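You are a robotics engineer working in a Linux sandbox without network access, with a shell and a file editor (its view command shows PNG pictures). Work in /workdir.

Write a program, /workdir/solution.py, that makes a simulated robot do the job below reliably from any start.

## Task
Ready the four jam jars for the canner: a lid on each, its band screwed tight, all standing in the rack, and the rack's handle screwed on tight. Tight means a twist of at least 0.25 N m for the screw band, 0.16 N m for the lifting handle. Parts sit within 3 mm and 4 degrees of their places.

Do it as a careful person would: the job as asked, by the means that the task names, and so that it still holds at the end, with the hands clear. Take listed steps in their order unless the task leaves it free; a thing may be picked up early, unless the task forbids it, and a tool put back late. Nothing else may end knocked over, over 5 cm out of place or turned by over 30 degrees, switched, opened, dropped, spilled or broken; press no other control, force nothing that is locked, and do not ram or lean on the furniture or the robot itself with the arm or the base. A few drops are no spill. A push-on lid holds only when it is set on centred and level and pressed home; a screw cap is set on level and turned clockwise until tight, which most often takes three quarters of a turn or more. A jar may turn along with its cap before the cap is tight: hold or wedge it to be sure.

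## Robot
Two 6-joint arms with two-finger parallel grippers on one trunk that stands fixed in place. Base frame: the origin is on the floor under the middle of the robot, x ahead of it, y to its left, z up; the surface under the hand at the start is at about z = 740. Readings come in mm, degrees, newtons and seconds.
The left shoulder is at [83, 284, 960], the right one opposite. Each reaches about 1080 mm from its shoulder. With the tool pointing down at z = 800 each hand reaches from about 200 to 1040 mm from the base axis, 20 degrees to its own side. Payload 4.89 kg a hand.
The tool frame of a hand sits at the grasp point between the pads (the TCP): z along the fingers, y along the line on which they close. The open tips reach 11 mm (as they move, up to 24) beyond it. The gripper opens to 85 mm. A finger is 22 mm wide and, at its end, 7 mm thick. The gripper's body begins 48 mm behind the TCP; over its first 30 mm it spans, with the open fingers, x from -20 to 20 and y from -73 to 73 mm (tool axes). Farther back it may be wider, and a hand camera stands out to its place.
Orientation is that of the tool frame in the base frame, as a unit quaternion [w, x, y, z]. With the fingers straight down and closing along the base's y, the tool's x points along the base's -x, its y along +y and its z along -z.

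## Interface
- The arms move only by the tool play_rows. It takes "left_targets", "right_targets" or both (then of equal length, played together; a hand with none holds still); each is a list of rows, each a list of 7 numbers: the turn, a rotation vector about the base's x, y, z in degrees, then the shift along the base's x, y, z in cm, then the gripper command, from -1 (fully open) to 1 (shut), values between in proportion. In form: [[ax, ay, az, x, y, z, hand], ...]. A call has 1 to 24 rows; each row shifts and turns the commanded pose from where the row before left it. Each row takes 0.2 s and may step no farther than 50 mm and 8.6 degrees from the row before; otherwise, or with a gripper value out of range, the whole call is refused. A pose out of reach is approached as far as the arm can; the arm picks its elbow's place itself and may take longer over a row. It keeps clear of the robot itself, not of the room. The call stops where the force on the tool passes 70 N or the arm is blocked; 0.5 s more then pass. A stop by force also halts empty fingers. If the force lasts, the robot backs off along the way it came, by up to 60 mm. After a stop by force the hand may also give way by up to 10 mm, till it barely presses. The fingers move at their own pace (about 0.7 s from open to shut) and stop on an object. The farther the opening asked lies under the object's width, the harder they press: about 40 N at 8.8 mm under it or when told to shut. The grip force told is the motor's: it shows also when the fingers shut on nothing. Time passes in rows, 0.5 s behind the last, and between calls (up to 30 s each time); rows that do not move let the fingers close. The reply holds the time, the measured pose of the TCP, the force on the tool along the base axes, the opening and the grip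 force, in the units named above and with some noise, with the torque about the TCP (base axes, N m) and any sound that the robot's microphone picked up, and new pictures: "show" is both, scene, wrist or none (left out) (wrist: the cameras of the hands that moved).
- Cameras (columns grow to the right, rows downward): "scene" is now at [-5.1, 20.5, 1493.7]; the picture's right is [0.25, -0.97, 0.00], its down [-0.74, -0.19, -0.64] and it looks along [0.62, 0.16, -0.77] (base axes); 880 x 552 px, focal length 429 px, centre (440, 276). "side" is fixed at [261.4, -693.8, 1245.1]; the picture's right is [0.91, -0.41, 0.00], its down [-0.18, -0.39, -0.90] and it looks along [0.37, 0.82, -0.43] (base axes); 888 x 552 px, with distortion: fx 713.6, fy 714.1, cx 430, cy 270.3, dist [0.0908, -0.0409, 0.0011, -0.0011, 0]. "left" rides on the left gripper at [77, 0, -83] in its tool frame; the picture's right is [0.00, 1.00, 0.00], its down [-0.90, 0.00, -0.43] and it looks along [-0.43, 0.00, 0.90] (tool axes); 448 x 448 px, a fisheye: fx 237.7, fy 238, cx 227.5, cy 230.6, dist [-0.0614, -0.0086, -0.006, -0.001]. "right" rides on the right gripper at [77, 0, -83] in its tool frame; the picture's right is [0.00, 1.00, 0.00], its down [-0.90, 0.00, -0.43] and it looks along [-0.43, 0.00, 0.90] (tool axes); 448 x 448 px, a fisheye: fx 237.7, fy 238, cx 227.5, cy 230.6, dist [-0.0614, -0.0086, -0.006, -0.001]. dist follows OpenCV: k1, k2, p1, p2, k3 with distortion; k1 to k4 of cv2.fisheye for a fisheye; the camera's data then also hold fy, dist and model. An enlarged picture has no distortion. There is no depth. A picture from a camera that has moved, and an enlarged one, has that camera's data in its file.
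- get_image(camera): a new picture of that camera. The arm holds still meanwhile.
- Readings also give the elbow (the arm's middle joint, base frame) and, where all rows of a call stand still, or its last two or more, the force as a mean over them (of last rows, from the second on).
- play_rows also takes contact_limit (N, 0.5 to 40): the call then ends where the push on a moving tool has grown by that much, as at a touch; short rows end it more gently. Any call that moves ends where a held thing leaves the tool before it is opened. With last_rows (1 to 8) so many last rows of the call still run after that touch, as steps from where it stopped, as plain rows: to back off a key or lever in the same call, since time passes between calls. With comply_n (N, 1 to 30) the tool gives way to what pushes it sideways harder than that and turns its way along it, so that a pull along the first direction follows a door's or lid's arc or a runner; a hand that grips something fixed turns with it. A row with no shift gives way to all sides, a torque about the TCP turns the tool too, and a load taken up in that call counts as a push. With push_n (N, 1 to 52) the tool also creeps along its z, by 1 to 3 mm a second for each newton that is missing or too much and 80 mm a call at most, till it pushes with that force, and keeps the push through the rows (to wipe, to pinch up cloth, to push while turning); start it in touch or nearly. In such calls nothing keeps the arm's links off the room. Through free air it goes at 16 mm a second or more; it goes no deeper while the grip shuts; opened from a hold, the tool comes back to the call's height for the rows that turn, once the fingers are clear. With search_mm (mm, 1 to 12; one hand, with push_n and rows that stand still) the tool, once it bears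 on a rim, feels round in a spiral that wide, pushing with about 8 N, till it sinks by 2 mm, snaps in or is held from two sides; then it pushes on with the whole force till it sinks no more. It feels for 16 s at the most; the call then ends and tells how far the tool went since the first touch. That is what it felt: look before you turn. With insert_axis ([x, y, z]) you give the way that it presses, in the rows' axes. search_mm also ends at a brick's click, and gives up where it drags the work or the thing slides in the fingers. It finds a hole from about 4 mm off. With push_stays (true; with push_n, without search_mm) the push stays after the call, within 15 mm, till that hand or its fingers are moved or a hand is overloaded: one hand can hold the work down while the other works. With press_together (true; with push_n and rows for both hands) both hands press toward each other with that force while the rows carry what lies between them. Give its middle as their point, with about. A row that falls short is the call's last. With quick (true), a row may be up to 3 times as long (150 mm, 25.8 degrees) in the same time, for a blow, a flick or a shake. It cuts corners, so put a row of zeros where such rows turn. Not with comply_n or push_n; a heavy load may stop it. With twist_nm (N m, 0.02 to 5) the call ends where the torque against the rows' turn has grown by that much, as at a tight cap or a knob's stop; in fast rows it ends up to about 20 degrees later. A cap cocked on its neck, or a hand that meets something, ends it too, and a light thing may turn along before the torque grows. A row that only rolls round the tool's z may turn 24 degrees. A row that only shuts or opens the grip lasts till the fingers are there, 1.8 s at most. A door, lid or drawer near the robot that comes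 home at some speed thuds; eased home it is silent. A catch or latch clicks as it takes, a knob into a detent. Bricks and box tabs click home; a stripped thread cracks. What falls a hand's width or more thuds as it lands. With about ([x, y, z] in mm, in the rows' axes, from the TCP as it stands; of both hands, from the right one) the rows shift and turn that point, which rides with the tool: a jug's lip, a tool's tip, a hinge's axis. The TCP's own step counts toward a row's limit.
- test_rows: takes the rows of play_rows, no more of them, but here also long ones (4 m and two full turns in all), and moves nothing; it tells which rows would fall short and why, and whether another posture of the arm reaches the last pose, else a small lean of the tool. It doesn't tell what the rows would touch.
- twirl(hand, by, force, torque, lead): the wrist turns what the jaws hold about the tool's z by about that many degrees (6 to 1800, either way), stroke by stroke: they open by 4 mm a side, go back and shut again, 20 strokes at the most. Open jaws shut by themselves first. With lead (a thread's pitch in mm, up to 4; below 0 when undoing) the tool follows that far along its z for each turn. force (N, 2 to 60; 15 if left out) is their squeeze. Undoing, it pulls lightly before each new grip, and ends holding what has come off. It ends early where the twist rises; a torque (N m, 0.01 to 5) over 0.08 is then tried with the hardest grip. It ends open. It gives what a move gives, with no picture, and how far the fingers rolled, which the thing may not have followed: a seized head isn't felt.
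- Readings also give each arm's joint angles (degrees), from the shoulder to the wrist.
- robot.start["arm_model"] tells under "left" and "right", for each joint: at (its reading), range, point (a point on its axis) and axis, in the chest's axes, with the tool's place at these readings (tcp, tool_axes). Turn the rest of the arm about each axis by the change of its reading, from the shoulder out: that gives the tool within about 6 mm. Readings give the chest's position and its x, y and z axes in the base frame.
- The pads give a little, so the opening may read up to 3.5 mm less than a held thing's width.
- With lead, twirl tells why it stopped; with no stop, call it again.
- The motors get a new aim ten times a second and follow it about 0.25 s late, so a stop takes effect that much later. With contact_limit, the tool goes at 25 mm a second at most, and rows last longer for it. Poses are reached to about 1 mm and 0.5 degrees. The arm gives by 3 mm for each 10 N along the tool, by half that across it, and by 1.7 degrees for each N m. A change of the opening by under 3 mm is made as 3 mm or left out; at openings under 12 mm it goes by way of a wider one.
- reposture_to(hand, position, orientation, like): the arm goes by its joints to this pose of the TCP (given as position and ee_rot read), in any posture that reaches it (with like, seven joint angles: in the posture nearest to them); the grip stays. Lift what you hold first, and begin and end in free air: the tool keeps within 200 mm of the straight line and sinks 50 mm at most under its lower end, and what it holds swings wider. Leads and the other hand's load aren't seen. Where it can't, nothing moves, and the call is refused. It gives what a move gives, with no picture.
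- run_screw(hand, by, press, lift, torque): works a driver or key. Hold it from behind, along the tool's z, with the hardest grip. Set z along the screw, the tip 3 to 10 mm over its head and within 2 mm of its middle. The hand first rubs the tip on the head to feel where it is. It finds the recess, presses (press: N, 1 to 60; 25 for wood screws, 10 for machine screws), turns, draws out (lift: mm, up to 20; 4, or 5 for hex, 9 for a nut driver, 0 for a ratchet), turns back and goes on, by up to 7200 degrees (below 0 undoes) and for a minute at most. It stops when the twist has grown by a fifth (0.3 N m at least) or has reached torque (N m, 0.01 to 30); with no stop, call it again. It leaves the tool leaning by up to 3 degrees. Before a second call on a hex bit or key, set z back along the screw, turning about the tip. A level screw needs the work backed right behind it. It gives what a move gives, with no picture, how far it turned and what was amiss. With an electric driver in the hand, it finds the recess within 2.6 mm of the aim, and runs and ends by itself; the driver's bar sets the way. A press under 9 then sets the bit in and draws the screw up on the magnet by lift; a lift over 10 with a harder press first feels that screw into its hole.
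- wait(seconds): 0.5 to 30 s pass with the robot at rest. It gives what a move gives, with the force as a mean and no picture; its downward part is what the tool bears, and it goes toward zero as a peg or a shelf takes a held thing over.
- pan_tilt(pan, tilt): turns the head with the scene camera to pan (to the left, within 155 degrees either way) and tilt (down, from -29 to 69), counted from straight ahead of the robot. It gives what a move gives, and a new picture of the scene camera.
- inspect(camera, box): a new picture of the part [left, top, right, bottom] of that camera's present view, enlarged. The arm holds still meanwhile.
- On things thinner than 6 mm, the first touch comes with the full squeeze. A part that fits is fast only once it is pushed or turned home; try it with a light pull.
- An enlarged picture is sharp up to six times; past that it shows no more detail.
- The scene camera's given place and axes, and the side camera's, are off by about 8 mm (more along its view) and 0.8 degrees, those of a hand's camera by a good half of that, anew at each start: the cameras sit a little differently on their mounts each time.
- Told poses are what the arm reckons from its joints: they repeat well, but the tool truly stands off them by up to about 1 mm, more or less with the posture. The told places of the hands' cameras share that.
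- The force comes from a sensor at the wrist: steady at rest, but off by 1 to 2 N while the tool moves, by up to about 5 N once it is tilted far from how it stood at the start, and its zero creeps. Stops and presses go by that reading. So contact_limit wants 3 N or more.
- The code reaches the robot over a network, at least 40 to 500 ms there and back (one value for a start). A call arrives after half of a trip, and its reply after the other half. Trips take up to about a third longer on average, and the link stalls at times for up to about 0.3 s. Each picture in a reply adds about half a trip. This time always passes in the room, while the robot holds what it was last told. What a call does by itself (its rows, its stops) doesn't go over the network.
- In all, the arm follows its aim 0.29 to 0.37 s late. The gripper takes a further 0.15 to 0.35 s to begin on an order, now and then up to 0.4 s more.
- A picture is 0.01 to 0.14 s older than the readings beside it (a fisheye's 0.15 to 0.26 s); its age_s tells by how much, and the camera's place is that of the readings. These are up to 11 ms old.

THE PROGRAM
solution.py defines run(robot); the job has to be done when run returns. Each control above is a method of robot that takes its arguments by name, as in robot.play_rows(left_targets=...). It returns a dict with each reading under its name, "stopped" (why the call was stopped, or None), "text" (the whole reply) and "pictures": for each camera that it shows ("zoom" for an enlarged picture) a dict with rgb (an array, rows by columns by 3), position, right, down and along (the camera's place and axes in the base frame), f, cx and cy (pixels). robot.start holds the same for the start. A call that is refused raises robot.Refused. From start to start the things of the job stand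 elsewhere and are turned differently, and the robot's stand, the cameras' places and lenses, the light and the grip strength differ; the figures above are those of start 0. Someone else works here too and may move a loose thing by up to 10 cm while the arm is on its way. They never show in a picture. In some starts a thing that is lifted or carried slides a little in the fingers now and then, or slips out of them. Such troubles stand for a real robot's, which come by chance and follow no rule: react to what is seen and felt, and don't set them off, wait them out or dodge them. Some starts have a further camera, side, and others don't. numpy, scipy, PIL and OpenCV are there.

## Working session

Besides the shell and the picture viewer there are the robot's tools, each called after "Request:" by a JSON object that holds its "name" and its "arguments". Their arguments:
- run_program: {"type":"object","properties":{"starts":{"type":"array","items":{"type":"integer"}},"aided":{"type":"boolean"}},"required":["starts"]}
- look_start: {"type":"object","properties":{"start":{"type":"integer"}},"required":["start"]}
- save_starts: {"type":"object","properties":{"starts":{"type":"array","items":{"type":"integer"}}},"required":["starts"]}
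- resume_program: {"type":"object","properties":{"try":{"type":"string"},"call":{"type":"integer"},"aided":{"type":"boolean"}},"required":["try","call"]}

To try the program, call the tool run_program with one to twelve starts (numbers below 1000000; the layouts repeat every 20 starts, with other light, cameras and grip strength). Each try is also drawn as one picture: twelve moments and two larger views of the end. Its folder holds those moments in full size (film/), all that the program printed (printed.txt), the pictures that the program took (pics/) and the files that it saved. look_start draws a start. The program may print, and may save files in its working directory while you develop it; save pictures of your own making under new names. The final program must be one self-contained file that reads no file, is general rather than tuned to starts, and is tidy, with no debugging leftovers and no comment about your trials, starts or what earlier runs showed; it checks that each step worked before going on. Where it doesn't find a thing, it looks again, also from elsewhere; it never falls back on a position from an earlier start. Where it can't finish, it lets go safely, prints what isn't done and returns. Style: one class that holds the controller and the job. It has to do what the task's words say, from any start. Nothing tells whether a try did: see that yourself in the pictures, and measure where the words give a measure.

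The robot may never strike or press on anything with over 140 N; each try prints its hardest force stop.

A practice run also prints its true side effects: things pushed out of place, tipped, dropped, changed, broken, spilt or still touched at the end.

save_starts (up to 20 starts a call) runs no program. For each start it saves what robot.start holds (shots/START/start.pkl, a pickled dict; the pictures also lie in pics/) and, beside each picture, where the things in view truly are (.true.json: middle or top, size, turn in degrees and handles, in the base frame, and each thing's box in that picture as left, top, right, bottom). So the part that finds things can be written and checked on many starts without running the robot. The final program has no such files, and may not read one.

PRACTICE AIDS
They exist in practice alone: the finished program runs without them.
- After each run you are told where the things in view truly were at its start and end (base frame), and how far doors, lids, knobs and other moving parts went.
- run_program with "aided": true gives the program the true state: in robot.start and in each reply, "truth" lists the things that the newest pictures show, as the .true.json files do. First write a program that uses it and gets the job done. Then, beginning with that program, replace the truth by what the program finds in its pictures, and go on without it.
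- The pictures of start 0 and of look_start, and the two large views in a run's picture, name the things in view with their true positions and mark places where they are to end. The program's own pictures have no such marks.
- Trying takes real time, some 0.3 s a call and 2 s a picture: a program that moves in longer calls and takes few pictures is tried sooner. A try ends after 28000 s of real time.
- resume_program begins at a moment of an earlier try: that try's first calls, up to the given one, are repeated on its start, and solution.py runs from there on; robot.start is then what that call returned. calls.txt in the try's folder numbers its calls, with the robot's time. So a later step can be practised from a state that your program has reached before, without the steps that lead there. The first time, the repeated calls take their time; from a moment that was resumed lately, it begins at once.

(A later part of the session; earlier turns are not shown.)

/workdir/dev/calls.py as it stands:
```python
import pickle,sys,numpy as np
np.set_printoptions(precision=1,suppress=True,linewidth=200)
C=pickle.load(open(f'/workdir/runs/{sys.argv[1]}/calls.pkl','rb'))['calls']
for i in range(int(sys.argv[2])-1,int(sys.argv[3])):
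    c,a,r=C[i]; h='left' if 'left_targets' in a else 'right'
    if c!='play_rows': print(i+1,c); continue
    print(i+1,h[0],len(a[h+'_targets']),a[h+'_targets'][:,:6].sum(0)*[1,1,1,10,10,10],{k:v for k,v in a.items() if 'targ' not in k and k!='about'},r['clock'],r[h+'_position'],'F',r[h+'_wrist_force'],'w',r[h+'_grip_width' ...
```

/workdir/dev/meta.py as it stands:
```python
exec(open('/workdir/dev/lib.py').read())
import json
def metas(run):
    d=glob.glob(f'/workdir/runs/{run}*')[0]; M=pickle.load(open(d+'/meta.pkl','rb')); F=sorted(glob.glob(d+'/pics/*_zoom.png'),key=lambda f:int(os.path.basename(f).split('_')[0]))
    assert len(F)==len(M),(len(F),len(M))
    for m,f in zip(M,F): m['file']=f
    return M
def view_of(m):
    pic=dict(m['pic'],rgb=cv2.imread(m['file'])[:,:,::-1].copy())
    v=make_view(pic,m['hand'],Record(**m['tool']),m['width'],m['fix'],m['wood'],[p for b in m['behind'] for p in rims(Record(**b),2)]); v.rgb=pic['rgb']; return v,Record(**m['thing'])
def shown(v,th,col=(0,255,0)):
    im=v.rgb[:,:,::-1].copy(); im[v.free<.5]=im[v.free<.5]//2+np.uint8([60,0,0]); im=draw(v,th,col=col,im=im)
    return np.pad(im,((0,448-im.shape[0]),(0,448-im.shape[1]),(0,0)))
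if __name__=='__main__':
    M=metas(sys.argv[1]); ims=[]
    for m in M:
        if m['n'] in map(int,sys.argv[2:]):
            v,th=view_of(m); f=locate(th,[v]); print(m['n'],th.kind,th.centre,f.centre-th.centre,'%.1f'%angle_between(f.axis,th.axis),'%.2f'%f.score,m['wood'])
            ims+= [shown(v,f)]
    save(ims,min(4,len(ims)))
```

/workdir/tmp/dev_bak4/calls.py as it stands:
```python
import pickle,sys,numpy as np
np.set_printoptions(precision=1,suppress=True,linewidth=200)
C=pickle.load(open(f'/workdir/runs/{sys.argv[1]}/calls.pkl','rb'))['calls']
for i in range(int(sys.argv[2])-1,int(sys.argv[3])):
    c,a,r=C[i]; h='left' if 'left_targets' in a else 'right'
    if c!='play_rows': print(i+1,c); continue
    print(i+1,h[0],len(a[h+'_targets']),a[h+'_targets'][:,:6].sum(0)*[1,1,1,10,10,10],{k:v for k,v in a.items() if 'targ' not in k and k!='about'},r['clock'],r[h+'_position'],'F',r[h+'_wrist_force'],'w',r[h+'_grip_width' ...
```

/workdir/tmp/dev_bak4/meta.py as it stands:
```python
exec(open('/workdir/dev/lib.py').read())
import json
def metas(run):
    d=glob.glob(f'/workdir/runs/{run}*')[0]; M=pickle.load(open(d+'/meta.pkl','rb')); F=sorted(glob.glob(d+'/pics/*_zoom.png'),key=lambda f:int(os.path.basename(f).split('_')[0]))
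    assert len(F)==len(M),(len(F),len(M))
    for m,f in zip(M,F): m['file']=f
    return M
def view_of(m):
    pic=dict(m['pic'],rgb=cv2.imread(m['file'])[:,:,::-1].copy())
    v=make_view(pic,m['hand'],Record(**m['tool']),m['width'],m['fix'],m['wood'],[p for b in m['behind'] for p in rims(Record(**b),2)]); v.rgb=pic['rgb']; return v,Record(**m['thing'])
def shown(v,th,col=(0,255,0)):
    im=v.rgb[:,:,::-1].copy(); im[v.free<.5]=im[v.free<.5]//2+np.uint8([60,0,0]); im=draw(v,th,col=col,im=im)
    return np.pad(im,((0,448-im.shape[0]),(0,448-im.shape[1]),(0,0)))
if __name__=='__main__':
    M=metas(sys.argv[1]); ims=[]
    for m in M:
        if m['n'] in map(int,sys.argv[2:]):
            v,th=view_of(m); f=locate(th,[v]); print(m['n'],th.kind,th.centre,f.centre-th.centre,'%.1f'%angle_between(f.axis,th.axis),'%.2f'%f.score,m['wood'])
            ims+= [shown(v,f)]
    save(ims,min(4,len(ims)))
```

```bash
cd /workdir; python3 dev/meta.py 026_start250 476 510 547 549; grep -H "STOP\|Trouble" runs/0[12]*/log.txt | grep -v "not where\|cannot be" | cut -c1-170; cat dev/c27.py; cat dev/rv.py; cat dev/x5.py
```

```text
510 lid [ 530.48 -131.5   766.  ] [-0.26 -0.02  0.  ] 0.0 1.25 [5.04 0.31 0.03]
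547 lid [ 539.82 -118.59  761.55] [-0.08  0.06  0.1 ] 2.2 0.99 [5.05 0.31 0.03]
549 lid [ 539.74 -118.53  761.64] [ 0.24 -0.13  0.16] 1.0 0.85 [5.05 0.31 0.03]
runs/018_start200/log.txt:Trouble: the closed slipped out of the right hand
runs/018_start200/log.txt: 803 #370    STOP stopped in row 4 (right hand): the held thing left the tool; the commanded pose is now the measured one
runs/018_start200/log.txt:Trouble: the lid slipped out of the right hand
runs/018_start201/log.txt:1004 #565    STOP stopped in row 2 (right hand): it sank and bears again, or is held from two sides; the commanded pose is now the measured one
runs/018_start201/log.txt:Trouble: stopped in row 2 (right hand): it sank and bears again, or is held from two sides; the commanded pose is now the measured one
runs/018_start201/log.txt:Trouble: the handle does not go onto the stud
runs/018_start205/log.txt:1314 #575    STOP stopped in row 2 (right hand): it sank and bears again, or is held from two sides; the commanded pose is now the measured one
runs/018_start205/log.txt:Trouble: stopped in row 2 (right hand): it sank and bears again, or is held from two sides; the commanded pose is now the measured one
runs/018_start205/log.txt:1443 #629    STOP stopped in row 2 (right hand): it sank and bears again, or is held from two sides; the commanded pose is now the measured one
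runs/018_start205/log.txt:Trouble: stopped in row 2 (right hand): it sank and bears again, or is held from two sides; the commanded pose is now the measured one
runs/018_start207/log.txt:Trouble: the jar slipped out of the left hand
runs/018_start207/log.txt:Trouble: the right hand has no free way
runs/018_start207/log.txt:1467 #650    STOP stopped in row 2 (right hand): it sank and bears again, or is held from two sides; the commanded pose is now the measured one
runs/018_start207/log.txt:Trouble: stopped in row 2 (right hand): it sank and bears again, or is held from two sides; the commanded pose is now the measured one
runs/018_start210/log.txt:Trouble: the right hand has no free way
runs/018_start210/log.txt:Trouble: the right hand met something on its way in
runs/018_start210/log.txt:Trouble: the left hand fell short
runs/018_start210/log.txt:Trouble: the right hand met something on its way in
runs/018_start210/log.txt:Trouble: the left hand fell short
runs/018_start210/log.txt:Trouble: no banded can be reached
runs/018_start210/log.txt:Trouble: no banded can be reached
runs/018_start210/log.txt:Trouble: no banded can be reached
runs/018_start210/log.txt:Trouble: no banded can be reached
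runs/018_start210/log.txt:Trouble: no banded can be reached
runs/018_start210/log.txt:Trouble: no banded can be reached
runs/018_start210/log.txt:Trouble: no banded can be reached
runs/018_start211/log.txt:Trouble: the left hand met something on its way in
runs/018_start217/log.txt: 673 #316    STOP stopped in row 4 (right hand): the held thing left the tool; the commanded pose is now the measured one
runs/018_start217/log.txt:Trouble: the closed slipped out of the right hand
runs/018_start217/log.txt:Trouble: the left hand met something on its way in
runs/018_start217/log.txt:Trouble: the handle does not go onto the stud
runs/018_start218/log.txt:Trouble: the left hand closed to 0.0 mm, not 56
runs/020_start222/log.txt:Trouble: the left hand closed to 0.0 mm, not 56
runs/020_start224/log.txt:Trouble: the left hand met something on its way in
runs/020_start226/log.txt:Trouble: the left hand met something on its way in
runs/020_start228/log.txt: 545 #297    STOP stopped in row 4 (left hand): the held thing left the tool; the commanded pose is now the measured one
runs/020_start228/log.txt:Trouble: the closed jar slipped out of the left hand
runs/020_start228/log.txt:Trouble: the handle does not go onto the stud
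runs/020_start231/log.txt:Trouble: the jar does not stand upright
runs/024_start0/log.txt: 765 #93    STOP stopped in row 15 (right hand): the held thing left the tool; the commanded pose is now the measured one
runs/024_start0/log.txt:Trouble: the lid slipped out of the right hand
runs/024_start0/log.txt:1142 #276    STOP stopped in row 5 (right hand): the arm was blocked (hand on something outside); the commanded pose is now the measured one
runs/024_start0/log.txt:Trouble: stopped in row 5 (right hand): the arm was blocked (hand on something outside); the commanded pose is now the measured one
runs/025_start213/log.txt: 819 #466    STOP stopped in row 1 (right hand): the held thing left the tool; the commanded pose is now the measured one
runs/025_start213/log.txt:Trouble: the lid slipped out of the right hand
runs/025_start219/log.txt:Trouble: the left hand closed to 0.0 mm, not 57
runs/025_start225/log.txt:Trouble: the left hand closed to 0.0 mm, not 56
runs/026_start240/log.txt:Trouble: the left hand met something on its way in
runs/026_start245/log.txt:Trouble: the left hand met something on its way in
runs/026_start250/log.txt: 896 #478    STOP stopped in row 5 (right hand): the held thing left the tool; the commanded pose is now the measured one
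runs/026_start250/log.txt:Trouble: the lid slipped out of the right hand
runs/026_start250/log.txt: 967 #517    STOP stopped in row 5 (right hand): the held thing left the tool; the commanded pose is now the measured one
runs/026_start250/log.txt:Trouble: the lid slipped out of the right hand
runs/026_start252/log.txt:1005 #550    STOP stopped in row 4 (right hand): the arm was blocked (forearm on something outside); the commanded pose is now the measured one
runs/026_start252/log.txt:Trouble: stopped in row 4 (right hand): the arm was blocked (forearm on something outside); the commanded pose is now the measured one
import sys,re; sys.path.insert(0,'/workdir/dev')
from rv import *
def stocks(run):
    L=open(glob.glob(f'/workdir/runs/{run}*')[0]+'/log.txt').read().split('\n'); fix={}; out=[]
    for i,l in enumerate(L):
        m=re.search(r'calib (\w+) (.*)',l)
        if m: fix[m[1]]=eval(m[2])
        m=re.search(r'#(\d+) stock',l)
        if m:
            T=[]
            for k in L[i+1:]:
                q=re.match(r'     (\w+)\[(.*)\] t(\d+) s(.*)',k)
                if not q: break
                T.append(pose(q[1],[float(x) for x in q[2].split()],UP,float(q[4]))); T[-1].t=int(q[3])
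            out.append((int(m[1]),T))
    return fix,out
if __name__=='__main__':
  for run in sys.argv[1:]:
    fix,S=stocks(run)
    for n,T in S[1:2]:
        V=run_views(run,n-27,n,fix); o=[]
        for t in T:
            if t.kind in JARS and t.t<20:
                c=t.centre+(48 if t.kind=='closed' else 41)*UP
                o.append('%s %.2f'%(t.kind,vote(V,'gold',c+23.5*heading(np.arange(0,360,20))).mean()))
        print(run,n,len(V),o)
import sys; sys.path.insert(0,'/workdir/dev')
from meta import *
def run_views(run,lo=0,hi=1e9,fix=None):
    d=glob.glob(f'/workdir/runs/{run}*')[0]; C=pickle.load(open(d+'/calls.pkl','rb'))['calls']
    F=sorted((f for f in glob.glob(d+'/pics/*.png') if f.endswith(('left.png','right.png'))),key=lambda f:int(os.path.basename(f).split('_')[0]))
    G=[i for i,c in enumerate(C) if c[0]=='get_image']; F=F[len(F)-len(G):]; V=[]; rd={}; k=0
    for i,(ctl,a,r) in enumerate(C):
        rd.update(r)
        if ctl=='get_image':
            f=F[k]; k+=1; h=a['camera']; assert f.endswith(h+'.png')
            if lo<=i+1<=hi:
                pic=json.load(open(f[:-4]+'.json')); pic['rgb']=cv2.imread(f)[:,:,::-1].copy()
                v=make_view(pic,h,tool_of(rd,h),rd[h+'_grip_width'],np.zeros(6) if fix is None else np.array(fix[h])); v.rgb=pic['rgb']; v.n=i+1; V.append(v)
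    return V

_run=run
def run(robot):
    pics={}
    for h in HANDS:
        r=robot.get_image(camera=h); pics[h]=r['pictures'][h]
    r=robot.wait(seconds=0.5)
    class R:
        def __getattr__(s,n): return getattr(robot,n)
    R.start={**robot.start,**r,'pictures':pics}
    init=Canner.__init__
    def i(c,rb):
        init(c,rb); c.wanted.update(WANTED)
    Canner.__init__=i
    global _LIMIT
    _LIMIT=r['clock']+SPAN
    _run(R())
```

```bash
cd /workdir; cat dev/p3.py
```

```text
# ---------------------------------------------------------------- the shapes of the things

# Round things about their middle. Their solids are cylinders along the axis: radius, from, to.
# Their circles show as edges: radius, height, the way that their outside faces along the axis
# (0 for a hole), how much they count, and whether the thing's colour ends there.
# Through a mouth (radius, height) one sees the inside.
SHAPES = {
    "jar": Record(colour="red", solids=[(23, -41, -34), (27.8, -34, 21), (24.2, 21, 33.5)],
                  circles=[(23, -41, -1, 0.7, 0), (27.8, -34, -1, 1, 1), (27.8, 21, 1, 1, 1), (24.2, 33.5, 1, 1, 1),
                           (24.2, 41, 1, 0.6, 0), (20, 40, 0, 0.4, 0)]),
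    "lid": Record(colour="grey", solids=[(24.3, 2, 4.3), (18, -5, 2)],
                  circles=[(24.3, 4.3, 1, 1, 1), (24.3, 2, -1, 1, 1), (19.7, 0.5, -1, 1.5, 1), (17.8, -5, -1, 0.5, 0)]),
    "band": Record(colour="gold", solids=[(28.5, -8.5, 4), (27.3, 4, 9)], mouth=(25.4, -8.5),
                   circles=[(27.3, 9, 1, 1, 1), (28.6, -8.5, -1, 1, 1), (19.4, 9, 0, 1.5, 1), (25.5, -8.5, 0, 1, 0)]),
    "handle": Record(colour="grey", solids=[(15.8, 44, 58.5), (5, -46, 44), (11, -61.5, -46)],
                     circles=[(15.8, 58.5, 1, 1, 1), (15.8, 44, -1, 1, 1), (11, -46, 1, 1, 1), (11, -61.5, -1, 1, 1),
                              (12.8, 61.5, 1, 0.6, 0)]),
    "rack": Record(colour="grey"),
    "post": Record(solids=[(13, -18, -5)]),
}
LID_SEAT, BAND_REST, BAND_SEAT = 41.0, 45.0, 39.0       # heights of their middles over the jar's
RACK_HALF, RACK_PLATE, RING_OFFSET, RING_TOP = 85.0, 8.0, 45.0, 33.0
HANDLE_REST, HANDLE_SEAT = 85.0, 82.0                   # heights of its middle over the rack's foot


def topped(part, height, colour):
    """The shape of a jar with a lid or a band on top."""
    jar, top = SHAPES["jar"], SHAPES[part]
    return Record(colour=colour, solids=jar.solids + [(r, low + height, high + height) for r, low, high in top.solids],
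                  circles=jar.circles[:3] + [(r, z + height, *rest) for r, z, *rest in top.circles[:3]])


SHAPES.update(lidded=topped("lid", LID_SEAT, "red_or_grey"), banded=topped("band", BAND_REST, "red_or_gold"),
              closed=topped("band", BAND_SEAT, "red_or_gold"))
JARS = ("jar", "lidded", "banded", "closed")


def ring_places(rack):
    """The middles of the four jars when they stand in the rack."""
    sides = np.array([rack.axis, np.cross(UP, rack.axis)])
    return rack.centre + RING_OFFSET * np.array([[1, 1], [1, -1], [-1, -1], [-1, 1]]) @ sides + (RACK_PLATE + 41) * UP


def rims(thing, grow=0.0):
    """For each solid of a round thing, points round its two ends."""
    return [np.vstack([thing.centre + (radius + grow) * circle(thing.axis) + z * thing.axis
                       for z in (low - grow, high + grow)]) for radius, low, high in SHAPES[thing.kind].solids]


def round_outline(shape, centres, axes, eye):
    """Edge points of round things seen from the eye: places, tangents, outward normals, lengths."""
    towards = eye - centres
    eye_height = np.sum(towards * axes, -1, keepdims=True)
    radial = towards - eye_height * axes
    eye_radius = np.linalg.norm(radial, axis=-1, keepdims=True) + 1e-6
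    first = unit(radial + 1e-6 * across(axes)[0])
    frame = np.stack([first, np.cross(axes, first), axes], 1)
    parts = []
    for radius, height, facing, weight, painted in shape.circles:
        count = int(radius * 0.6) + 9
        phi = (np.arange(count) + 0.5) * 2 * np.pi / count + 0 * eye_radius
        cos, sin, one = np.cos(phi), np.sin(phi), np.ones_like(phi)
        outward = (cos, sin, facing * one) if facing else (-cos, -sin, 0 * one)
        parts.append((radius * cos, radius * sin, height * one, -sin, cos, 0 * one, *outward,
                      weight * 2 * np.pi * radius / count * one, painted * one))
    for radius, low, high in shape.solids:
        count = int((high - low) / 8) + 1
        height = low + (np.arange(count) + 0.5) * (high - low) / count + 0 * eye_radius
        one = np.ones_like(height)
        cos = np.minimum(radius / eye_radius, 1) * one
        for sin in (np.sqrt(1 - cos ** 2), -np.sqrt(1 - cos ** 2)):
            parts.append((radius * cos, radius * sin, height, 0 * one, 0 * one, one, cos, sin, 0 * one,
                          (high - low) / count * (cos < 1), one))
    table = np.concatenate([np.stack(part, -1) for part in parts], 1)
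    x, y, z, length = table[..., 0], table[..., 1], table[..., 2], table[..., 9]
    dx, dy, dz = eye_radius - x, -y, eye_height - z + 1e-9
    nearest, hidden = -(x * dx + y * dy) / (dx * dx + dy * dy + 1e-9), np.zeros(x.shape, bool)
    for radius, low, high in shape.solids:
        a, b = (low + 0.05 - z) / dz, (high - 0.05 - z) / dz
        enter, leave = np.maximum(np.minimum(a, b), 0), np.maximum(a, b)
        t = np.clip(nearest, enter, leave)
        hidden |= (leave > enter) & (np.hypot(x + t * dx, y + t * dy) < radius - 0.02)
    if hasattr(shape, "mouth"):
        t = (shape.mouth[1] - z) / dz
        hidden &= (t < 0) | (np.hypot(x + t * dx, y + t * dy) > shape.mouth[0])
    return (centres[:, None] + table[..., :3] @ frame, table[..., 3:6] @ frame, table[..., 6:9] @ frame,
            length * ~hidden, table[..., 10])


def rack_outline(centres, axes, eye):
    """The same for the rack's plate, rings and stud; its centre lies on the table and its axis along a side."""
    rows = []
    for quarter in range(4):
        out, along = heading(90 * quarter), heading(90 * quarter + 90)
        rows += [[*(RACK_HALF * out + step * along), *along, *out, 10, 1] for step in np.linspace(-78, 78, 16)]
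        for middle, radius, height, count in ((RING_OFFSET * (out + along), 30, RING_TOP, 12),
                                              (RING_OFFSET * (out + along), 32.7, RING_TOP, 12), (0, 12, 20, 3)):
            for angle in 90 * quarter + np.arange(count) * (360 if np.any(middle) else 90) / count:
                point = middle + radius * heading(angle) + height * UP
                rows.append([*point, *heading(angle + 90), *heading(angle), 6, 0])
    table = np.array(rows)
    frame = np.stack([axes, np.cross(UP, axes), UP + 0 * axes], 1)
    points, tangents, normals = (table[:, i:i + 3] @ frame for i in (0, 3, 6))
    points = points + centres[:, None]
    far_side = (dot(normals, eye - points) < 0) * table[:, 10]
    return points + RACK_PLATE * far_side[..., None] * UP, tangents, normals, table[:, 9], table[:, 10]


def outline(kind, centres, axes, view):
    """A thing's edges in a picture: pixels, outward normals there, their lengths, and the places."""
    if kind == "rack":
        points, tangents, normals, length, painted = rack_outline(centres, axes, view.place)
    else:
        points, tangents, normals, length, painted = round_outline(SHAPES[kind], centres, axes, view.place)
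    pixels = project(view, points)
    step = project(view, points + tangents) - pixels
    sight = unit(points - view.place)
    side = np.cross(tangents, sight)
    sign = np.sign(np.sum(side * normals, -1))[..., None]
    outward = unit(np.stack([step[..., 1], -step[..., 0]], -1)) * sign
    return Record(points=points, pixels=pixels, outward=outward, painted=painted,
                  length=length * np.linalg.norm(side, axis=-1))


# ---------------------------------------------------------------- fitting shapes to pictures

SLIDE = np.eye(6)[:2]
SHIFT = np.eye(6)[:3]
SLIDE_AND_TURN = np.eye(6)[[0, 1, 5]] * [1, 1, 1, 1, 1, 0.6]


def any_way(thing):
    """The five ways in which a round thing can move, as rows of a shift and a turn."""
    turns = np.array(across(thing.axis)) * (1.0 if thing.kind == "handle" else 2.0)
    pivot = thing.axis * (22 if thing.kind in JARS else 0)
    return np.vstack([SHIFT, np.hstack([np.cross(pivot, np.radians(turns)), turns])])


def moved(thing, ways, amounts):
    """Centres and axes of the thing after these amounts of each way to move."""
    motion = np.atleast_2d(amounts) @ ways
    return thing.centre + motion[:, :3], unit(thing.axis + np.cross(np.radians(motion[:, 3:]), thing.axis))


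def pose(kind, centre, axis=UP, score=0.0):
    return Record(kind=kind, centre=np.array(centre, float), axis=unit(axis), score=score)


def tilt_of(thing):
    return angle_between(thing.axis, UP) * (thing.kind != "rack")


def best_of(*fits):
    return max(fits, key=lambda fit: fit.score)


def pixels_per_mm(view, point):
    return view.focal[0] / np.linalg.norm(point - view.place)


def edge_image(view, colour, blur):
    """Per pixel: the doubled angle of any edge, and the way in which the colour fades."""
    blur = 2 ** (round(2 * np.log2(max(blur, 0.7))) / 2)
    if (colour, blur) not in view.edges:
        inner = cv2.erode(view.free, np.ones((5, 5)))
        tones = cv2.GaussianBlur(view.tones, (0, 0), max(0.3, 0.3 * blur))
        gx, gy = (cv2.Sobel(tones, -1, *d) / 8 for d in ((1, 0), (0, 1)))
        floor = (0.035 / max(1, 0.4 * blur)) ** 2
        norm = inner / ((gx * gx + gy * gy).sum(2) + floor)
        paint = cv2.GaussianBlur(view.colours[colour] / np.float32(255), (0, 0), 0.7)
        planes = [(gx * gx - gy * gy).sum(2) * norm, 2 * (gx * gy).sum(2) * norm]
        planes += [-cv2.Sobel(paint, -1, *d) / 8 * inner * 2.5 * np.hypot(blur, 1) for d in ((1, 0), (0, 1))]
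        view.edges[colour, blur] = cv2.GaussianBlur(np.dstack(planes).astype(np.float32), (0, 0), blur)
    return view.edges[colour, blur]


def likeness(kind, centres, axes, views, blur):
    """How well each pose matches the edges and the colour in the views, at a blur given in mm."""
    total = 0.0
    for view in views:
        line = outline(kind, centres, axes, view)
        found = sample(edge_image(view, SHAPES[kind].colour, blur * pixels_per_mm(view, centres[0])), line.pixels)
        nx, ny = line.outward[..., 0], line.outward[..., 1]
        edge = (nx * nx - ny * ny) * found[..., 0] + 2 * nx * ny * found[..., 1]
        paint = nx * found[..., 2] + ny * found[..., 3]
        total = total + np.sum(line.length * (edge + line.painted * paint), 1) / np.sqrt(line.length.sum(1) * 300)
    return total / len(views)


def search(thing, views, ways, spread, finest=0.8):
    """The best pose near a guess, by drawing poses from an ever narrower cloud."""
    random = np.random.default_rng(0)
    count = 40 + 24 * len(ways)
    while True:
        blur = max(0.45 * spread, finest)
        amounts = random.normal(0, spread, (count, len(ways)))
        amounts[0] = 0
        scores = likeness(thing.kind, *moved(thing, ways, amounts), views, blur)
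        best = np.argsort(-scores)[:count // 16]
        (centre,), (axis,) = moved(thing, ways, np.average(amounts[best], 0, np.arange(len(best), 0, -1) ** 2))
        thing = pose(thing.kind, centre, axis, scores[best[0]])
        spread *= 0.72
        if spread < finest:
            return thing


def measure(thing, view, reach):
    """For each visible point of the outline, the sharpest edge within reach and its weight."""
    line = outline(thing.kind, thing.centre[None], thing.axis[None], view)
    pixels, normal, length, points = line.pixels[0], line.outward[0], line.length[0], line.points[0]
    use = (length > 0) & (sample(view.free, pixels) > 0.99)
    if not use.any():
        return None
    pixels, normal, scale = pixels[use], normal[use], pixels_per_mm(view, thing.centre)
    offsets = np.linspace(-1.3, 1.3, 21) * max(reach * scale, 1.5)
    sideways = normal[:, None, ::-1] * [1, -1] * max(1.0, scale)
    line = pixels[:, None] + offsets[:, None] * normal[:, None]
    strip = sum(sample(view.smooth, line + k * sideways) for k in (-1, 0, 1)) / 3
    change = np.linalg.norm(np.gradient(strip, offsets, axis=1), axis=-1)
    change *= (sample(view.free, line) > 0.99) / (strip.mean((1, 2))[:, None] + 30)
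    peak = 1 + np.argmax((change * np.exp(-0.5 * np.linspace(-1.2, 1.2, 21) ** 2))[:, 1:-1], 1)
    before, at, after = (change[np.arange(len(peak)), peak + k] for k in (-1, 0, 1))
    bend = np.minimum(before - 2 * at + after, -1e-9)
    gap = offsets[peak] + np.clip((before - after) / (2 * bend), -1.5, 1.5) * (offsets[1] - offsets[0])
    full = length[use] * min(scale, 3)
    return Record(view=view, arms=points[use] - thing.centre, normal=normal, scale=scale, full=full.sum(),
                  target=pixels + gap[:, None] * normal,
                  weight=full * ramp(at - np.percentile(change, 25, axis=1), 0.012, 0.06))


def gaps(edges, points):
    """How far (mm) the measured edges lie outside these points."""
    return np.sum((edges.target - project(edges.view, points)) * edges.normal, -1) / edges.scale


def snap(thing, views, ways, reaches=(2.5, 1.5, 1.0)):
    """Polish a pose by pulling its outline onto the edges; its score is the share that fits."""
    shifts, turns = np.split(0.1 * np.vstack([np.zeros(6), ways])[:, None], 2, -1)
    for reach in reaches:
        found = [edges for edges in (measure(thing, view, reach) for view in views) if edges]
        if not found:
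            return pose(thing.kind, thing.centre, thing.axis)
        table = np.hstack([gaps(e, thing.centre + e.arms + shifts + np.cross(np.radians(turns), e.arms))
                           for e in found])
        gap, slope, weight = table[0], 10 * (table[0] - table[1:]), np.concatenate([e.weight for e in found])
        amounts = np.zeros(len(ways))
        for _ in range(6):
            trust = weight / (1 + ((gap - amounts @ slope) / (0.5 * reach)) ** 2)
            amounts = np.linalg.solve((slope * trust) @ slope.T + 0.5 * np.eye(len(ways)), slope @ (trust * gap))
        (centre,), (axis,) = moved(thing, ways, amounts)
        thing = pose(thing.kind, centre, axis, trust.sum() / sum(e.full for e in found))
    return thing


def sees(view, point, radius):
    """The share of a level disc about the point that the view shows."""
    return sample(view.free, project(view, point + radius * heading(np.arange(0, 360, 30)))).mean()


def lid_edges(lid, views):
    """The edges of a level lid in each of the views that show it whole."""
    found = [(search(search(lid, [view], SLIDE, 7, 2), [view], SHIFT, 3), view) for view in views
             if sees(view, lid.centre, 30) > 0.99 and np.linalg.norm(lid.centre - view.place) < 450]
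    edges = [measure(snap(fit, [view], SHIFT), view, 1.2) for fit, view in found if fit.score > 0.6]
    return Record(centre=lid.centre, edges=[e for e in edges if e])


def calibrate(lids):
    """The turn and shift of a hand camera on its mount with which its views agree on the lids."""
    def errors(x):
        misses = [x[:3] / 0.5, x[3:6] / [4, 4, 8], x[6:7], x[7:] / 20]
        for lid, slide in zip(lids, x[7:].reshape(-1, 2) @ np.eye(3)[:2]):
            for e in lid.edges:
                mount(e.view, x[:6])
                misses.append((gaps(e, lid.centre + slide + e.arms) - x[6] / e.scale) * np.sqrt(e.weight / 30) / 0.3)
        return np.concatenate(misses)

    return least_squares(errors, np.zeros(7 + 2 * len(lids)), loss="soft_l1", f_scale=0.7).x[:6]


def locate(thing, views):
    """A thing's exact pose from near views; its score tells how well it matches them."""
    if thing.kind == "rack":
        best, ways = search(thing, views, SLIDE_AND_TURN, 4, 0.6), SLIDE_AND_TURN
    else:
        best = search(thing, views, any_way(thing), 4, 0.5)
        ways = any_way(best)
        if abs(best.axis[2]) > 0.9:
            level = search(pose(thing.kind, thing.centre, best.axis * UP), views, SHIFT, 4, 0.5)
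            # From above, a jar's tilt hardly shows.
            doubt = 0.3 if thing.kind in JARS and (tilt_of(thing) < 0.1 or abs(best.axis[2]) > 0.995) else 0.1
            if level.score > best.score - doubt:
                best, ways = snap(level, views, SHIFT, (1.5, 1.0)), SHIFT
                best.score = level.score
                rest = rest_height(best)
                if abs(rest - best.centre[2]) < 4:
                    sight = best.centre - views[0].place
                    best.centre, ways = best.centre + sight * (rest - best.centre[2]) / sight[2], SLIDE
    fit = snap(best, views, ways, (1.5, 1.0, 0.7))
    return pose(thing.kind, fit.centre, fit.axis, best.score)


def lowest(kind, axis):
    """How far below its middle a round thing reaches with this axis."""
    return max(radius * np.hypot(*axis[:2]) - height * axis[2] for radius, height, *_ in SHAPES[kind].circles)


def rest_height(thing):
    """The nearest height at which a level thing can rest: on the table, a board, a post or the rack."""
    supports = {"lid": (0, BOARD, 21), "closed": (0, RACK_PLATE)}.get(thing.kind, (0, BOARD))
    heights = TABLE + lowest(thing.kind, thing.axis) + np.array(supports)
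    return heights[np.argmin(np.abs(heights - thing.centre[2]))]
```

```bash
cd /workdir; cat dev/p4.py
```

```text
# ---------------------------------------------------------------- finding things

CELL = 4.0                          # side of a cell of the maps of the table
ROOM = (np.array([100.0, -750.0]), np.array([1400.0, 1000.0]))
LEAST_SCORE = dict(rack=0.7, closed=0.7, banded=0.7, lidded=0.8, jar=0.75, lid=0.9, band=0.65, handle=0.55)


def grid(z=TABLE):
    xs, ys = (np.arange(low, high, CELL) for low, high in zip(*ROOM))
    return np.stack([*np.meshgrid(xs, ys, indexing="ij"), np.full((len(xs), len(ys)), z)], -1)


def look_up(plane, points):
    """A map's values under these points."""
    cells = np.clip(np.round((points[..., :2] - ROOM[0]) / CELL).astype(int), 0, np.array(plane.shape) - 1)
    return plane[cells[..., 0], cells[..., 1]]


def ring_mean(plane, inner, outer):
    """The mean of a map over a ring about each cell."""
    steps = np.arange(-int(outer / CELL), int(outer / CELL) + 1) * CELL
    radius = np.hypot(*np.meshgrid(steps, steps))
    kernel = ((radius >= inner) & (radius <= outer)).astype(np.float32)
    return cv2.filter2D(plane.astype(np.float32), -1, kernel / kernel.sum(), borderType=cv2.BORDER_REPLICATE)


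def peaks(score, least, spacing):
    """The cells at which the score is highest within the spacing, best first."""
    top = (score >= ndimage.maximum_filter(score, 2 * int(spacing / CELL) + 1)) & (score > least)
    return sorted(zip(*np.nonzero(top)), key=lambda cell: -score[cell])


def rectangles(plane, size, rim, yaws, least):
    """Rectangles that are brighter in a map than what lies round them: cell, yaw and score of each."""
    steps = np.arange(-1, 1.001, 1 / int(0.75 * max(size) / CELL + 5)) * int(0.75 * max(size) / CELL + 5) * CELL
    offsets = np.stack(np.meshgrid(steps, steps, indexing="ij"), -1)
    scores = []
    for yaw in yaws:
        depth = np.min(np.array(size) / 2 - np.abs(offsets @ turn(UP * yaw)[:2, :2]), -1)
        inside, outside = ((depth > 0) & (depth < rim)), ((depth < 0) & (depth > -16))
        kernel = inside / inside.sum() - outside / outside.sum()
        scores.append(cv2.filter2D(plane.astype(np.float32), -1, kernel, borderType=cv2.BORDER_REPLICATE))
    best, which = np.max(scores, 0), np.argmax(scores, 0)
    return [(cell, yaws[which[cell]], best[cell]) for cell in peaks(best, least, 0.7 * min(size))]


def best_views(views, point, radius, count):
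    """What is round a point, from the nearest of the views that show most of it."""
    worth = [sees(view, point, radius) ** 2 * pixels_per_mm(view, point) for view in views]
    return [cropped(views[i], point, 170) for i in np.argsort(worth)[::-1][:count] if worth[i] > 0.3 * max(worth)]


def sightings(kind, views):
    """Places where the views' colours hint at a thing of this kind, best first."""
    def share(colour, height):
        return vote(views, colour, grid(TABLE + height))

    if kind == "rack":
        found = rectangles(share("grey", 8), (2 * RACK_HALF,) * 2, 60, np.arange(0, 90, 5), 0.35)
        return [pose(kind, grid()[cell], heading(yaw), score) for cell, yaw, score in found]
    if kind in JARS:
        red = share("red", 40) if kind == "jar" else np.maximum(share("red", 28), share("white", 86))
        layers = {40: ring_mean(red, 0, 24) - 1.2 * ring_mean(red, 52, 64)}
    elif kind == "band":
        golds = {height: share("gold", height + 5) for height in (17, 86)}
        layers = {height: ring_mean(gold, 19, 29) - 0.3 * ring_mean(gold, 0, 10) - ring_mean(gold, 38, 48)
                  for height, gold in golds.items()}
    elif kind == "lid":
        layers = {height - 5: ring_mean(share("white", height), 0, 20) - ring_mean(share("grey", height), 30, 40)
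                  for height in (14, 31, 88)}
    else:
        darks = {height: share("dark", height) for height in (24, 110)}
        layers = {height: ring_mean(dark, 0, 12) - ring_mean(dark, 24, 34) for height, dark in darks.items()}
    found = [pose(kind, grid(TABLE + height)[cell], UP, score[cell])
             for height, score in layers.items() for cell in peaks(score, 0.17, 24)]
    return sorted(found, key=lambda thing: -thing.score)


def lids_on_posts(views):
    """Roughly where the lids lie on their posts, for cameras that are not calibrated yet."""
    hints = [hint for hint in sightings("lid", views) if 20 < hint.centre[2] - TABLE < 40]
    return [hint for hint in hints[:4] if hint.score > max(0.4, 0.85 * hints[0].score)]


def attitudes(hint):
    """The ways in which a thing that was sighted might stand, lean or lie."""
    kind = hint.kind
    tilts = dict(jar=(0, 17, 35, 60, 90, 180), closed=(0, 17, 35, 60, 90, 180), band=(0, 15, 90, 180), lid=(0, 180),
                 handle=(0,) if hint.centre[2] > TABLE + 60 else (75, 88, 100, 112)).get(kind, (0,))
    guesses = []
    for tilt in tilts:
        count = int(1 + (36 if kind == "handle" else 18) * np.sin(np.radians(tilt)) + 4 * (0 < tilt < 180))
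        for azimuth in np.arange(count) * 360 / count:
            axis = np.sin(np.radians(tilt)) * heading(azimuth) + np.cos(np.radians(tilt)) * UP
            centre = hint.centre + axis * {"lid": 0, "band": 0, "handle": -51}.get(kind, 5)
            if kind not in ("lid", "handle") and hint.centre[2] < TABLE + 60:
                centre[2] = TABLE + BOARD / 2 + lowest(kind, axis)
            guesses.append(pose(kind, centre, axis))
    return guesses


def recognise(hint, views, as_it_is=0):
    """The pose that best explains a sighting."""
    views = best_views(views, hint.centre, 90 if hint.kind == "rack" else 40, 5)
    if not views:
        return pose(hint.kind, hint.centre, hint.axis)
    if hint.kind == "rack":
        return search(hint, views, SLIDE_AND_TURN, 5)
    if as_it_is:
        return search(hint, views, any_way(hint), as_it_is)
    guesses = attitudes(hint)
    shifts = np.random.default_rng(0).normal(0, 5, (12, 3)) * [1, 1, 0.6]
    for guess in guesses:
        scores = likeness(guess.kind, guess.centre + shifts, guess.axis + 0 * shifts, views, 3.0)
        guess.centre, guess.score = guess.centre + shifts[np.argmax(scores)], scores.max()
    chosen = []
    for guess in sorted(guesses, key=lambda thing: -thing.score):
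        if len(chosen) < 3 and all(angle_between(guess.axis, other.axis) > 30 for other in chosen):
            chosen.append(guess)
    if not any(guess is guesses[0] for guess in chosen):
        chosen.append(guesses[0])
    fits = [search(guess, views, any_way(guess), 5) for guess in chosen]
    return max(fits, key=lambda fit: fit.score - 0.15 * (fit.axis[2] < -0.7))


def flipped(thing, views):
    """The best pose of a thing with its top and its bottom exchanged."""
    return locate(recognise(pose(thing.kind, thing.centre, -thing.axis), views, as_it_is=6), views)


def identify(views, room, wanted, known):
    """The wanted numbers of things of each kind; what still stands where it was known keeps its kind."""
    found, inland = [], ndimage.distance_transform_edt(room.table) * CELL

    def taken(thing, others):
        hosts = {"rack": (), "lid": JARS[1:], "band": JARS[2:]}.get(thing.kind, JARS)
        return any(distance_to(other, thing.centre) < 4 for other in others if other.kind in (thing.kind, *hosts))

    def doubt(thing):
        """What speaks against a find: the table's edge, a near look that missed it, its height, a want of gold."""
        missed = sum(other.kind == thing.kind and level_distance(other.centre, thing.centre) < 20
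                     for other in room.disproved)
        bottom = thing.centre[2] - (0 if thing.kind == "rack" else lowest(thing.kind, thing.axis))
        sunk = ramp(look_up(room.floor, thing.centre) - bottom, 10, 18)
        top = thing.centre + 47 * thing.axis + 23.5 * circle(thing.axis)
        bare = thing.kind in ("banded", "closed") and vote(views, "gold", top).mean() < 0.1
        return 0.25 * (look_up(inland, thing.centre) < 30) + 0.3 * missed + 0.5 * (sunk + bare)

    def accept(options):
        for option in sorted(options, key=lambda thing: doubt(thing) - thing.score):
            count = sum(other.kind == option.kind for other in found)
            if count < wanted[option.kind] and option.score > LEAST_SCORE[option.kind] and not taken(option, found):
                found.append(option)

    again = [recognise(thing, views, as_it_is=3) for thing in known]
    accept(now for now, then in zip(again, known) if np.linalg.norm(now.centre - then.centre) < 12
           and now.score - doubt(now) > LEAST_SCORE[now.kind] + 0.3)
    for kind, count in wanted.items():
        count -= sum(thing.kind == kind for thing in found)
        options = [thing for thing in again if thing.kind == kind]
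        hints = [hint for hint in sightings(kind, views) if look_up(room.table, hint.centre)] if count else []
        tries = count + 5
        for hint in sorted(hints, key=lambda thing: 0.25 * (look_up(inland, thing.centre) < 30) - thing.score):
            if tries and not taken(hint, found + [option for option in options if option.score > 1.1]):
                options.append(recognise(hint, views))
                tries -= 1
        accept(options)
    return found


def map_room(views):
    """Where the table is bare, and how high the boards, the walls and the standing card are."""
    cells = grid()
    wood = vote(views, "wood", cells)
    labels, _ = ndimage.label(ndimage.distance_transform_edt(ring_mean(wood, 0, 6) > 0.6) * CELL > 20)
    core = labels == 1 + np.argmax(np.bincount(labels.ravel())[1:])
    grown = ndimage.distance_transform_edt(~np.pad(core, 40)) * CELL < 150
    table = ndimage.distance_transform_edt(grown)[40:-40, 40:-40] * CELL > 130
    # The floor is of wood too; the table's front edge is where most of it begins.
    table[:int(np.percentile(np.argmax(table, 0)[table.any(0)], 60))] = False
    height = np.where(table, TABLE, 0.0)
    pale = vote(views, "pale", cells + BOARD * UP)
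    pale = np.where(wood > 0.6, pale, np.median(pale[core]) + 0.15)
    bare = table & (wood > 0.6)
    for cell, yaw, _ in rectangles(pale, (320, 345), 16, np.arange(0, 180, 3), 0.1)[:2]:
        depth = np.min([160, 172.5] - np.abs((cells - cells[cell])[..., :2] @ turn(UP * yaw)[:2, :2]), -1)
        height[depth > 0] = TABLE + BOARD
        bare &= np.abs(depth) > 3
    # What is not table and has table before it, seen from the robot, is a wall or a leaning card.
    grey = vote(views, "grey", cells) > 0.4
    behind = ~table & (np.cumsum(table, 0) > 0)
    beside = ~table & ~table.any(0) & (grey.sum(0) > 25)
    back = np.percentile([len(column) - np.argmax(column[::-1]) for column in table.T if column.any()], 75)
    depth = np.cumsum(behind, 0) * CELL
    height = np.where(behind, TABLE + 1.5 * depth, height)
    height[behind & (np.arange(len(cells)) > back)[:, None] | beside] = 2000
    coarse = ndimage.maximum_filter(height, 3)[::3, ::3]
    levels = TABLE + 3 * CELL * np.arange(70)
    space = ndimage.distance_transform_edt((coarse[..., None] < levels) | (coarse[..., None] <= TABLE + BOARD))
    return Record(table=table, bare=bare, floor=ndimage.maximum_filter(np.clip(height, TABLE, TABLE + BOARD), 3),
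                  space=((space - 0.5) * 3 * CELL).astype(np.float32), failed=[], disproved=[])
```

View /workdir/tmp/a.png

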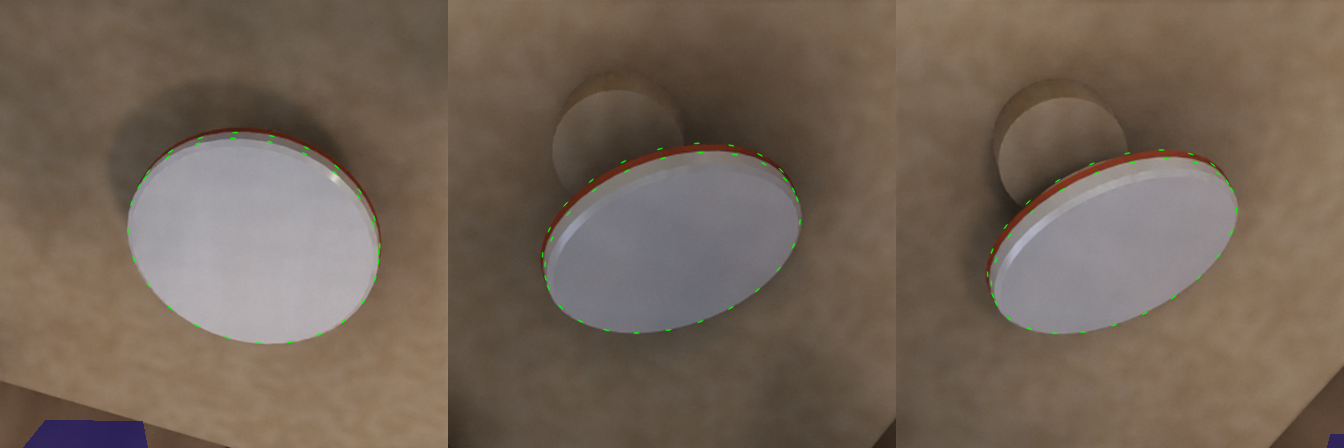

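```bash
cd /workdir; grep -n -B12 -A22 "forearm on" runs/026_start252/log.txt | cut -c1-230; python3 dev/calls.py 026_start252 546 552 | cut -c1-400; cat dev/hook.py
```

```text
187- 949 #517   lower r lid 0.5 F [-0.2, -0.1, 0.8] touch
188- 954 #521   look r lid[304.6  -4.8 822.4] t0 s1.39 d [-0.1  0.1  0.4] n1  ERR[0.6 0.2 0.4]/t0
189- 954 #521 PUT_ON band
190- 964 #526   look l band[698.3 564.5 757.5] t0 s1.38 d [ 0.9  0.3 -1.2] n3  ERR[ 0.3  0.5 -0.5]/t0
191- 976 #533   grip l w 56.9 tilt 10 off [ 0.2 -0.1 -0. ] F [-0.5, -0.3, 1.1]
192- 976 #534   ref [ 0.9 -0.4 -2.9] 0.1deg s1.00  TRUE[ 0.5 -0.1 -0.6]/t0
193- 983 #537   look l lidded[303.3  -4.5 781. ] t0 s1.49 d [-1.5  0.4  0. ] n1  ERR[-1.7  0.5 -0. ]/t0
194- 983 #538   load l band slide [ 0.5 -0.  -0.3] 0.1deg s1.00/0.92  ['0.92']  TRUE[-0.1  0.5 -1.1]/t0
195- 990 #542   lower l band -0.4 F [0.9, 0.7, 3.2] NO TOUCH
196- 994 #546   look l band[302.5  -5.3 827.3] t0 s1.45 d [-0.8 -0.8  1.3] n1  ERR[-0.5  0.7  1.3]/t0
197- 994 #546 TIGHTEN 
198-1002 #549   look r banded[302.6  -4.1 781. ] t0 s1.07 d [-0.7  0.4  0. ] n1  ERR[-0.4  1.9 -0. ]/t0
199:1005 #550    STOP stopped in row 4 (right hand): the arm was blocked (forearm on something outside); the commanded pose is now the measured one
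200-1005 #550 RAISED RuntimeError [('step', 1655), ('tighten', 1564), ('close_on', 1301), ('travel', 1104), ('follow', 1046), ('play', 1038)] ['banded[302.6  -4.1 781. ] t0 s1.07']
201:Trouble: stopped in row 4 (right hand): the arm was blocked (forearm on something outside); the commanded pose is now the measured one
202-1054 #578 stock missing [] 
203-     closed[576.1  38.2 790.4] t5 s1.65
204-     closed[668.5  40.4 790.5] t4 s1.62
205-     banded[303.3  -8.3 781.5] t0 s1.38
206-     closed[665.2 132.7 790.9] t6 s1.35
207-     rack[621.3  81.8 740. ] t0 s1.15
208-     handle[ 494.1 -295.7  762.4] t88 s1.20
209-1054 #578 TIGHTEN 
210-1071 #583   look l banded[304.3  -4.2 781. ] t0 s1.05 d [ 1.   4.3 -0.5] n3  ERR[ 1.3  2.  -0. ]/t0
211-1083 #590   grip l w 55.9 tilt 81 off [0.3 0.1 0.3] F [2.0, 0.5, -2.8]
212-1090 #593   look r band[302.3  -5.3 826.2] t0 s1.72 d [-2.  -1.3  0.2] n1  ERR[-0.7 -0.3  0.2]/t0
213-1099 #598   grip r w 56.9 tilt 0 off [ 0.1 -0.3 -0.4] F [2.4, -1.9, 1.1]
214-1110 #600     turn -295 roll 128 M 0.02 p [302.5  -5.1 838.2] F [1.6, -1.2, 8.6] 
215-1128 #607     turn -205 roll 39 M 0.04 p [303.2  -4.9 835.6] F [1.9, -3.6, 8.4] 
216-1132 #608     turn -89 roll 84 M -0.18 p [303.5  -5.6 834.9] F [-1.5, -0.4, 3.0] stop
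217-1133 #609     turn -2 roll 85 M 0.17 p [303.4  -5.4 834.9] F [-1.6, -1.5, 9.4] 
218-1134 #610     turn -1 roll 86 M 0.22 p [303.3  -5.4 834.9] F [-1.8, -1.4, 9.2] 
219-1135 #611     turn -1 roll 87 M 0.28 p [303.3  -5.3 834.7] F [-1.4, -1.7, 8.7] 
220-1136 #612     turn -1 roll 88 M 0.24 p [303.1  -5.1 834.1] F [-1.9, -1.6, 10.8] 
221-1137 #613     turn -1 roll 89 M 0.27 p [303.1  -5.1 833.9] F [-1.6, -2.1, 8.5] 
222-1138 #614     turn -1 roll 90 M 0.25 p [303.1  -5.1 833.6] F [-1.7, -1.7, 8.9] 
223-1139 #615     turn -1 roll 91 M 0.24 p [303.3  -5.1 833.5] F [-1.1, -1.7, 8.2] 
546 inspect
547 l 13 [  2.7   9.9  29.9 104.2 395.2  79.2] {} 998.6 [390.1, 399.3, 1009.3] F [-0.4, -0.2, 0.0] w 85.2 0.0 
548 r 14 [  30.4   73.   -45.1   -7.9  282.4 -201. ] {} 1002.2 [381.3, -118.4, 809.5] F [-0.3, 1.2, 3.0] w 85.2 0.0 
549 inspect
550 r 4 [ -0.1   0.    0.1 -27.7  63.3 -11.1] {} 1005.1 [361.4, -62.9, 814.8] F [-0.4, 1.1, 2.2] w 70.3 0.0 stopped in row 4 (right hand): the arm was blocked (forearm on something outside); the commanded pose is now the measured one
551 r 1 [0. 0. 0. 0. 0. 0.] {} 1006.5 [361.4, -63.0, 814.7] F [-0.5, 1.5, 2.6] w 82.3 0.1 
552 r 6 [  0.    0.    0.   41.9 -41.7  10. ] {'contact_limit': 15} 1009.7 [404.1, -104.2, 825.0] F [-0.7, 1.8, 3.0] w 82.3 0.1 


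# ---- dev hook
import time as _time, pickle as _pickle, traceback as _tb
np.set_printoptions(precision=1, suppress=True, linewidth=220)
_K={'jam jar':JARS,'jar lid':('lid',),'screw band':('band',),'lifting handle':('handle',),'canning rack':('rack',)}
class _Limit(BaseException): pass
_META=[]; _N=[0]; _CALLS=[]; _LIMIT=2400
def _d(t): return '%s%s t%.0f s%.2f'%(t.kind,t.centre,angle_between(t.axis,UP) if t.kind!='rack' else 0,t.score)
def _err(c,t):
    T=[x for x in c.readings.get('truth',[]) if t.kind in _K.get(x['name'],())]
    if not T: return ''
    x=min(T,key=lambda x:np.linalg.norm(np.array(x['centre'])-t.centre))
    return ' ERR%s/t%s'%(t.centre-x['centre']+16*UP*(t.kind=='rack'),x.get('tilt'))
def _p(c,*a): print('%4.0f #%d'%(c.readings['clock'],_N[0]),*a,flush=True)
def _wrap(name,after=None,before=None):
    f=getattr(Canner,name)
    def g(c,*a,**k):
        if before: before(c,*a,**k)
        r=f(c,*a,**k)
        if after: after(c,r,*a,**k)
        return r
    setattr(Canner,name,g)
def _call(c,r,control,**k):
    _N[0]+=1
    _CALLS.append((control,{a:(np.float32(b) if 'targets' in a else b) for a,b in k.items()},{a:b for a,b in r.items() if a not in ('pictures','text','truth')}))
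    if c.readings['clock']>_LIMIT: raise _Limit()
    if r.get('stopped') and 'asked' not in r['stopped']: _p(c,'   STOP',r['stopped'][:230])
    for l in r['text'].split('\n'):
        if 'sound' in l or 'heard' in l or 'thud' in l: _p(c,'   SOUND',l[:160])
_wrap('call',_call)
_loc=locate; _S=[]
def locate(t,v):
    r=_loc(t,v); _S.append(r); return r
def _look(c,r,h,t): _p(c,'  look',h[0],_d(_S[-1]),'d',t.centre-c._b,'n%d'%len(_S),_err(c,t))
def _blook(c,h,t): c._b=t.centre.copy(); _S.clear()
_wrap('look',_look,_blook)
def _zoom(c,v,h,t,behind=(),grow=14):
    _META.append(dict(n=_N[0],hand=h,thing=vars(t).copy(),tool=vars(c.tool(h)),width=c.width(h),fix=c.fix[h],wood=c.wood[h],behind=[vars(b).copy() for b in behind],pic={k:x for k,x in c.readings['pictures']['zoom'].items() if k!='rgb'},truth=c.readings.get('truth')))
_wrap('zoom',_zoom)
_L=[]
_wrap('fit_load',lambda c,r,*a:_L.append(r))
def _bl(c,h): _L.clear(); c._e=c.carried(h); c._s=c.load[h].seen
def _terr(c,h,t):
    T=[x for x in c.readings.get('truth',[]) if t.kind in _K.get(x['name'],())]
    if not T: return ''
    x=min(T,key=lambda x:np.linalg.norm(np.array(x['centre'])-t.centre))
    return ' TRUE%s/t%s'%((x['centre']-t.centre)@c.tool(h).axes,x.get('tilt'))
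def _al(c,r,h):
    f=c.load[h].seen if c.load[h].seen is not c._s else _L[0]
    _p(c,'  load',h[0],f.kind,'slide',f.centre-c._s.centre,'%.1fdeg s%.2f/%.2f'%(angle_between(f.axis,c._s.axis),c._s.score,f.score),'USED' if c.load[h].seen is f else '',['%.2f'%x.score for x in _L],_terr(c,h,c._e))
_wrap('look_at_load',_al,_bl)
_wrap('take',lambda c,r,h,*a:_p(c,'  ref',c.load[h].seen.centre-c.load[h].centre,'%.1fdeg s%.2f'%(angle_between(c.load[h].seen.axis,c.load[h].axis),c.load[h].seen.score),_terr(c,h,c.carried(h))))
_wrap('lower',lambda c,r,h,g,*a:_p(c,'  lower',h[0],g.kind,'%.1f'%r,'F',c.readings[h+'_wrist_force'],'touch' if c.readings['stopped'] else 'NO TOUCH'))
_wrap('close_on',lambda c,r,h,g,t:_p(c,'  grip',h[0],'w',c.width(h),'tilt %.0f'%angle_between(t.axes[:,2],-UP),'off',(c.tool(h).place-t.place)@t.axes,'F',c.readings[h+'_wrist_force']))
_wrap('calibrate',lambda c,r,h,v:_p(c,'calib',h,c.fix[h].round(2).tolist()))
_wrap('take_stock',lambda c,r:_p(c,'stock','missing',c.missing(),'\n     '+'\n     '.join(_d(t) for t in c.things)))
for _n in ('to_station','put_on','tighten','to_rack','fit_handle','set_aside','turn_over','examine'):
    _wrap(_n,None,lambda c,*a,_n=_n:_p(c,_n.upper(),a[1] if _n=='put_on' else ''))
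def _play(c,r,h,m,**k):
    if 'push_n' in k: _p(c,'    turn %.0f'%sum(x[2] for x in m),'roll %.0f'%posture(h,c.tool(h)).roll,'M',c.twist(h),'p',c.tool(h).place,'F',c.readings[h+'_wrist_force'],'stop' if r else '')
_wrap('play',_play)
_step=Canner.step
def _st(c):
    try: return _step(c)
    except Exception as e:
        _p(c,'RAISED',type(e).__name__,[(x.name,x.lineno) for x in _tb.extract_tb(e.__traceback__) if x.name not in('g','_st')],[_d(s) for s in _S]); raise
Canner.step=_st
import builtins as _b
_LOG=open('log.txt','w')
def print(*a,**k):
    _b.print(*a,file=_LOG,flush=True)
    s=' '.join(map(str,a))
    if s.startswith(('Trouble','Not ','The jars','real')): _b.print(s[:160],flush=True)
def run(robot):
    c=Canner(robot); t0=_time.time()
    try: c.work()
    except _Limit: print('Not done: dev limit')
    finally:
        import resource
        _pickle.dump(_META,open('meta.pkl','wb')); _pickle.dump(dict(calls=_CALLS,room=c.room),open('calls.pkl','wb'))
        print('real %.0f s, cpu %.0f, clock %.0f, MB %.0f'%(_time.time()-t0,_time.process_time(),c.readings['clock'],resource.getrusage(0).ru_maxrss/1e3))
```

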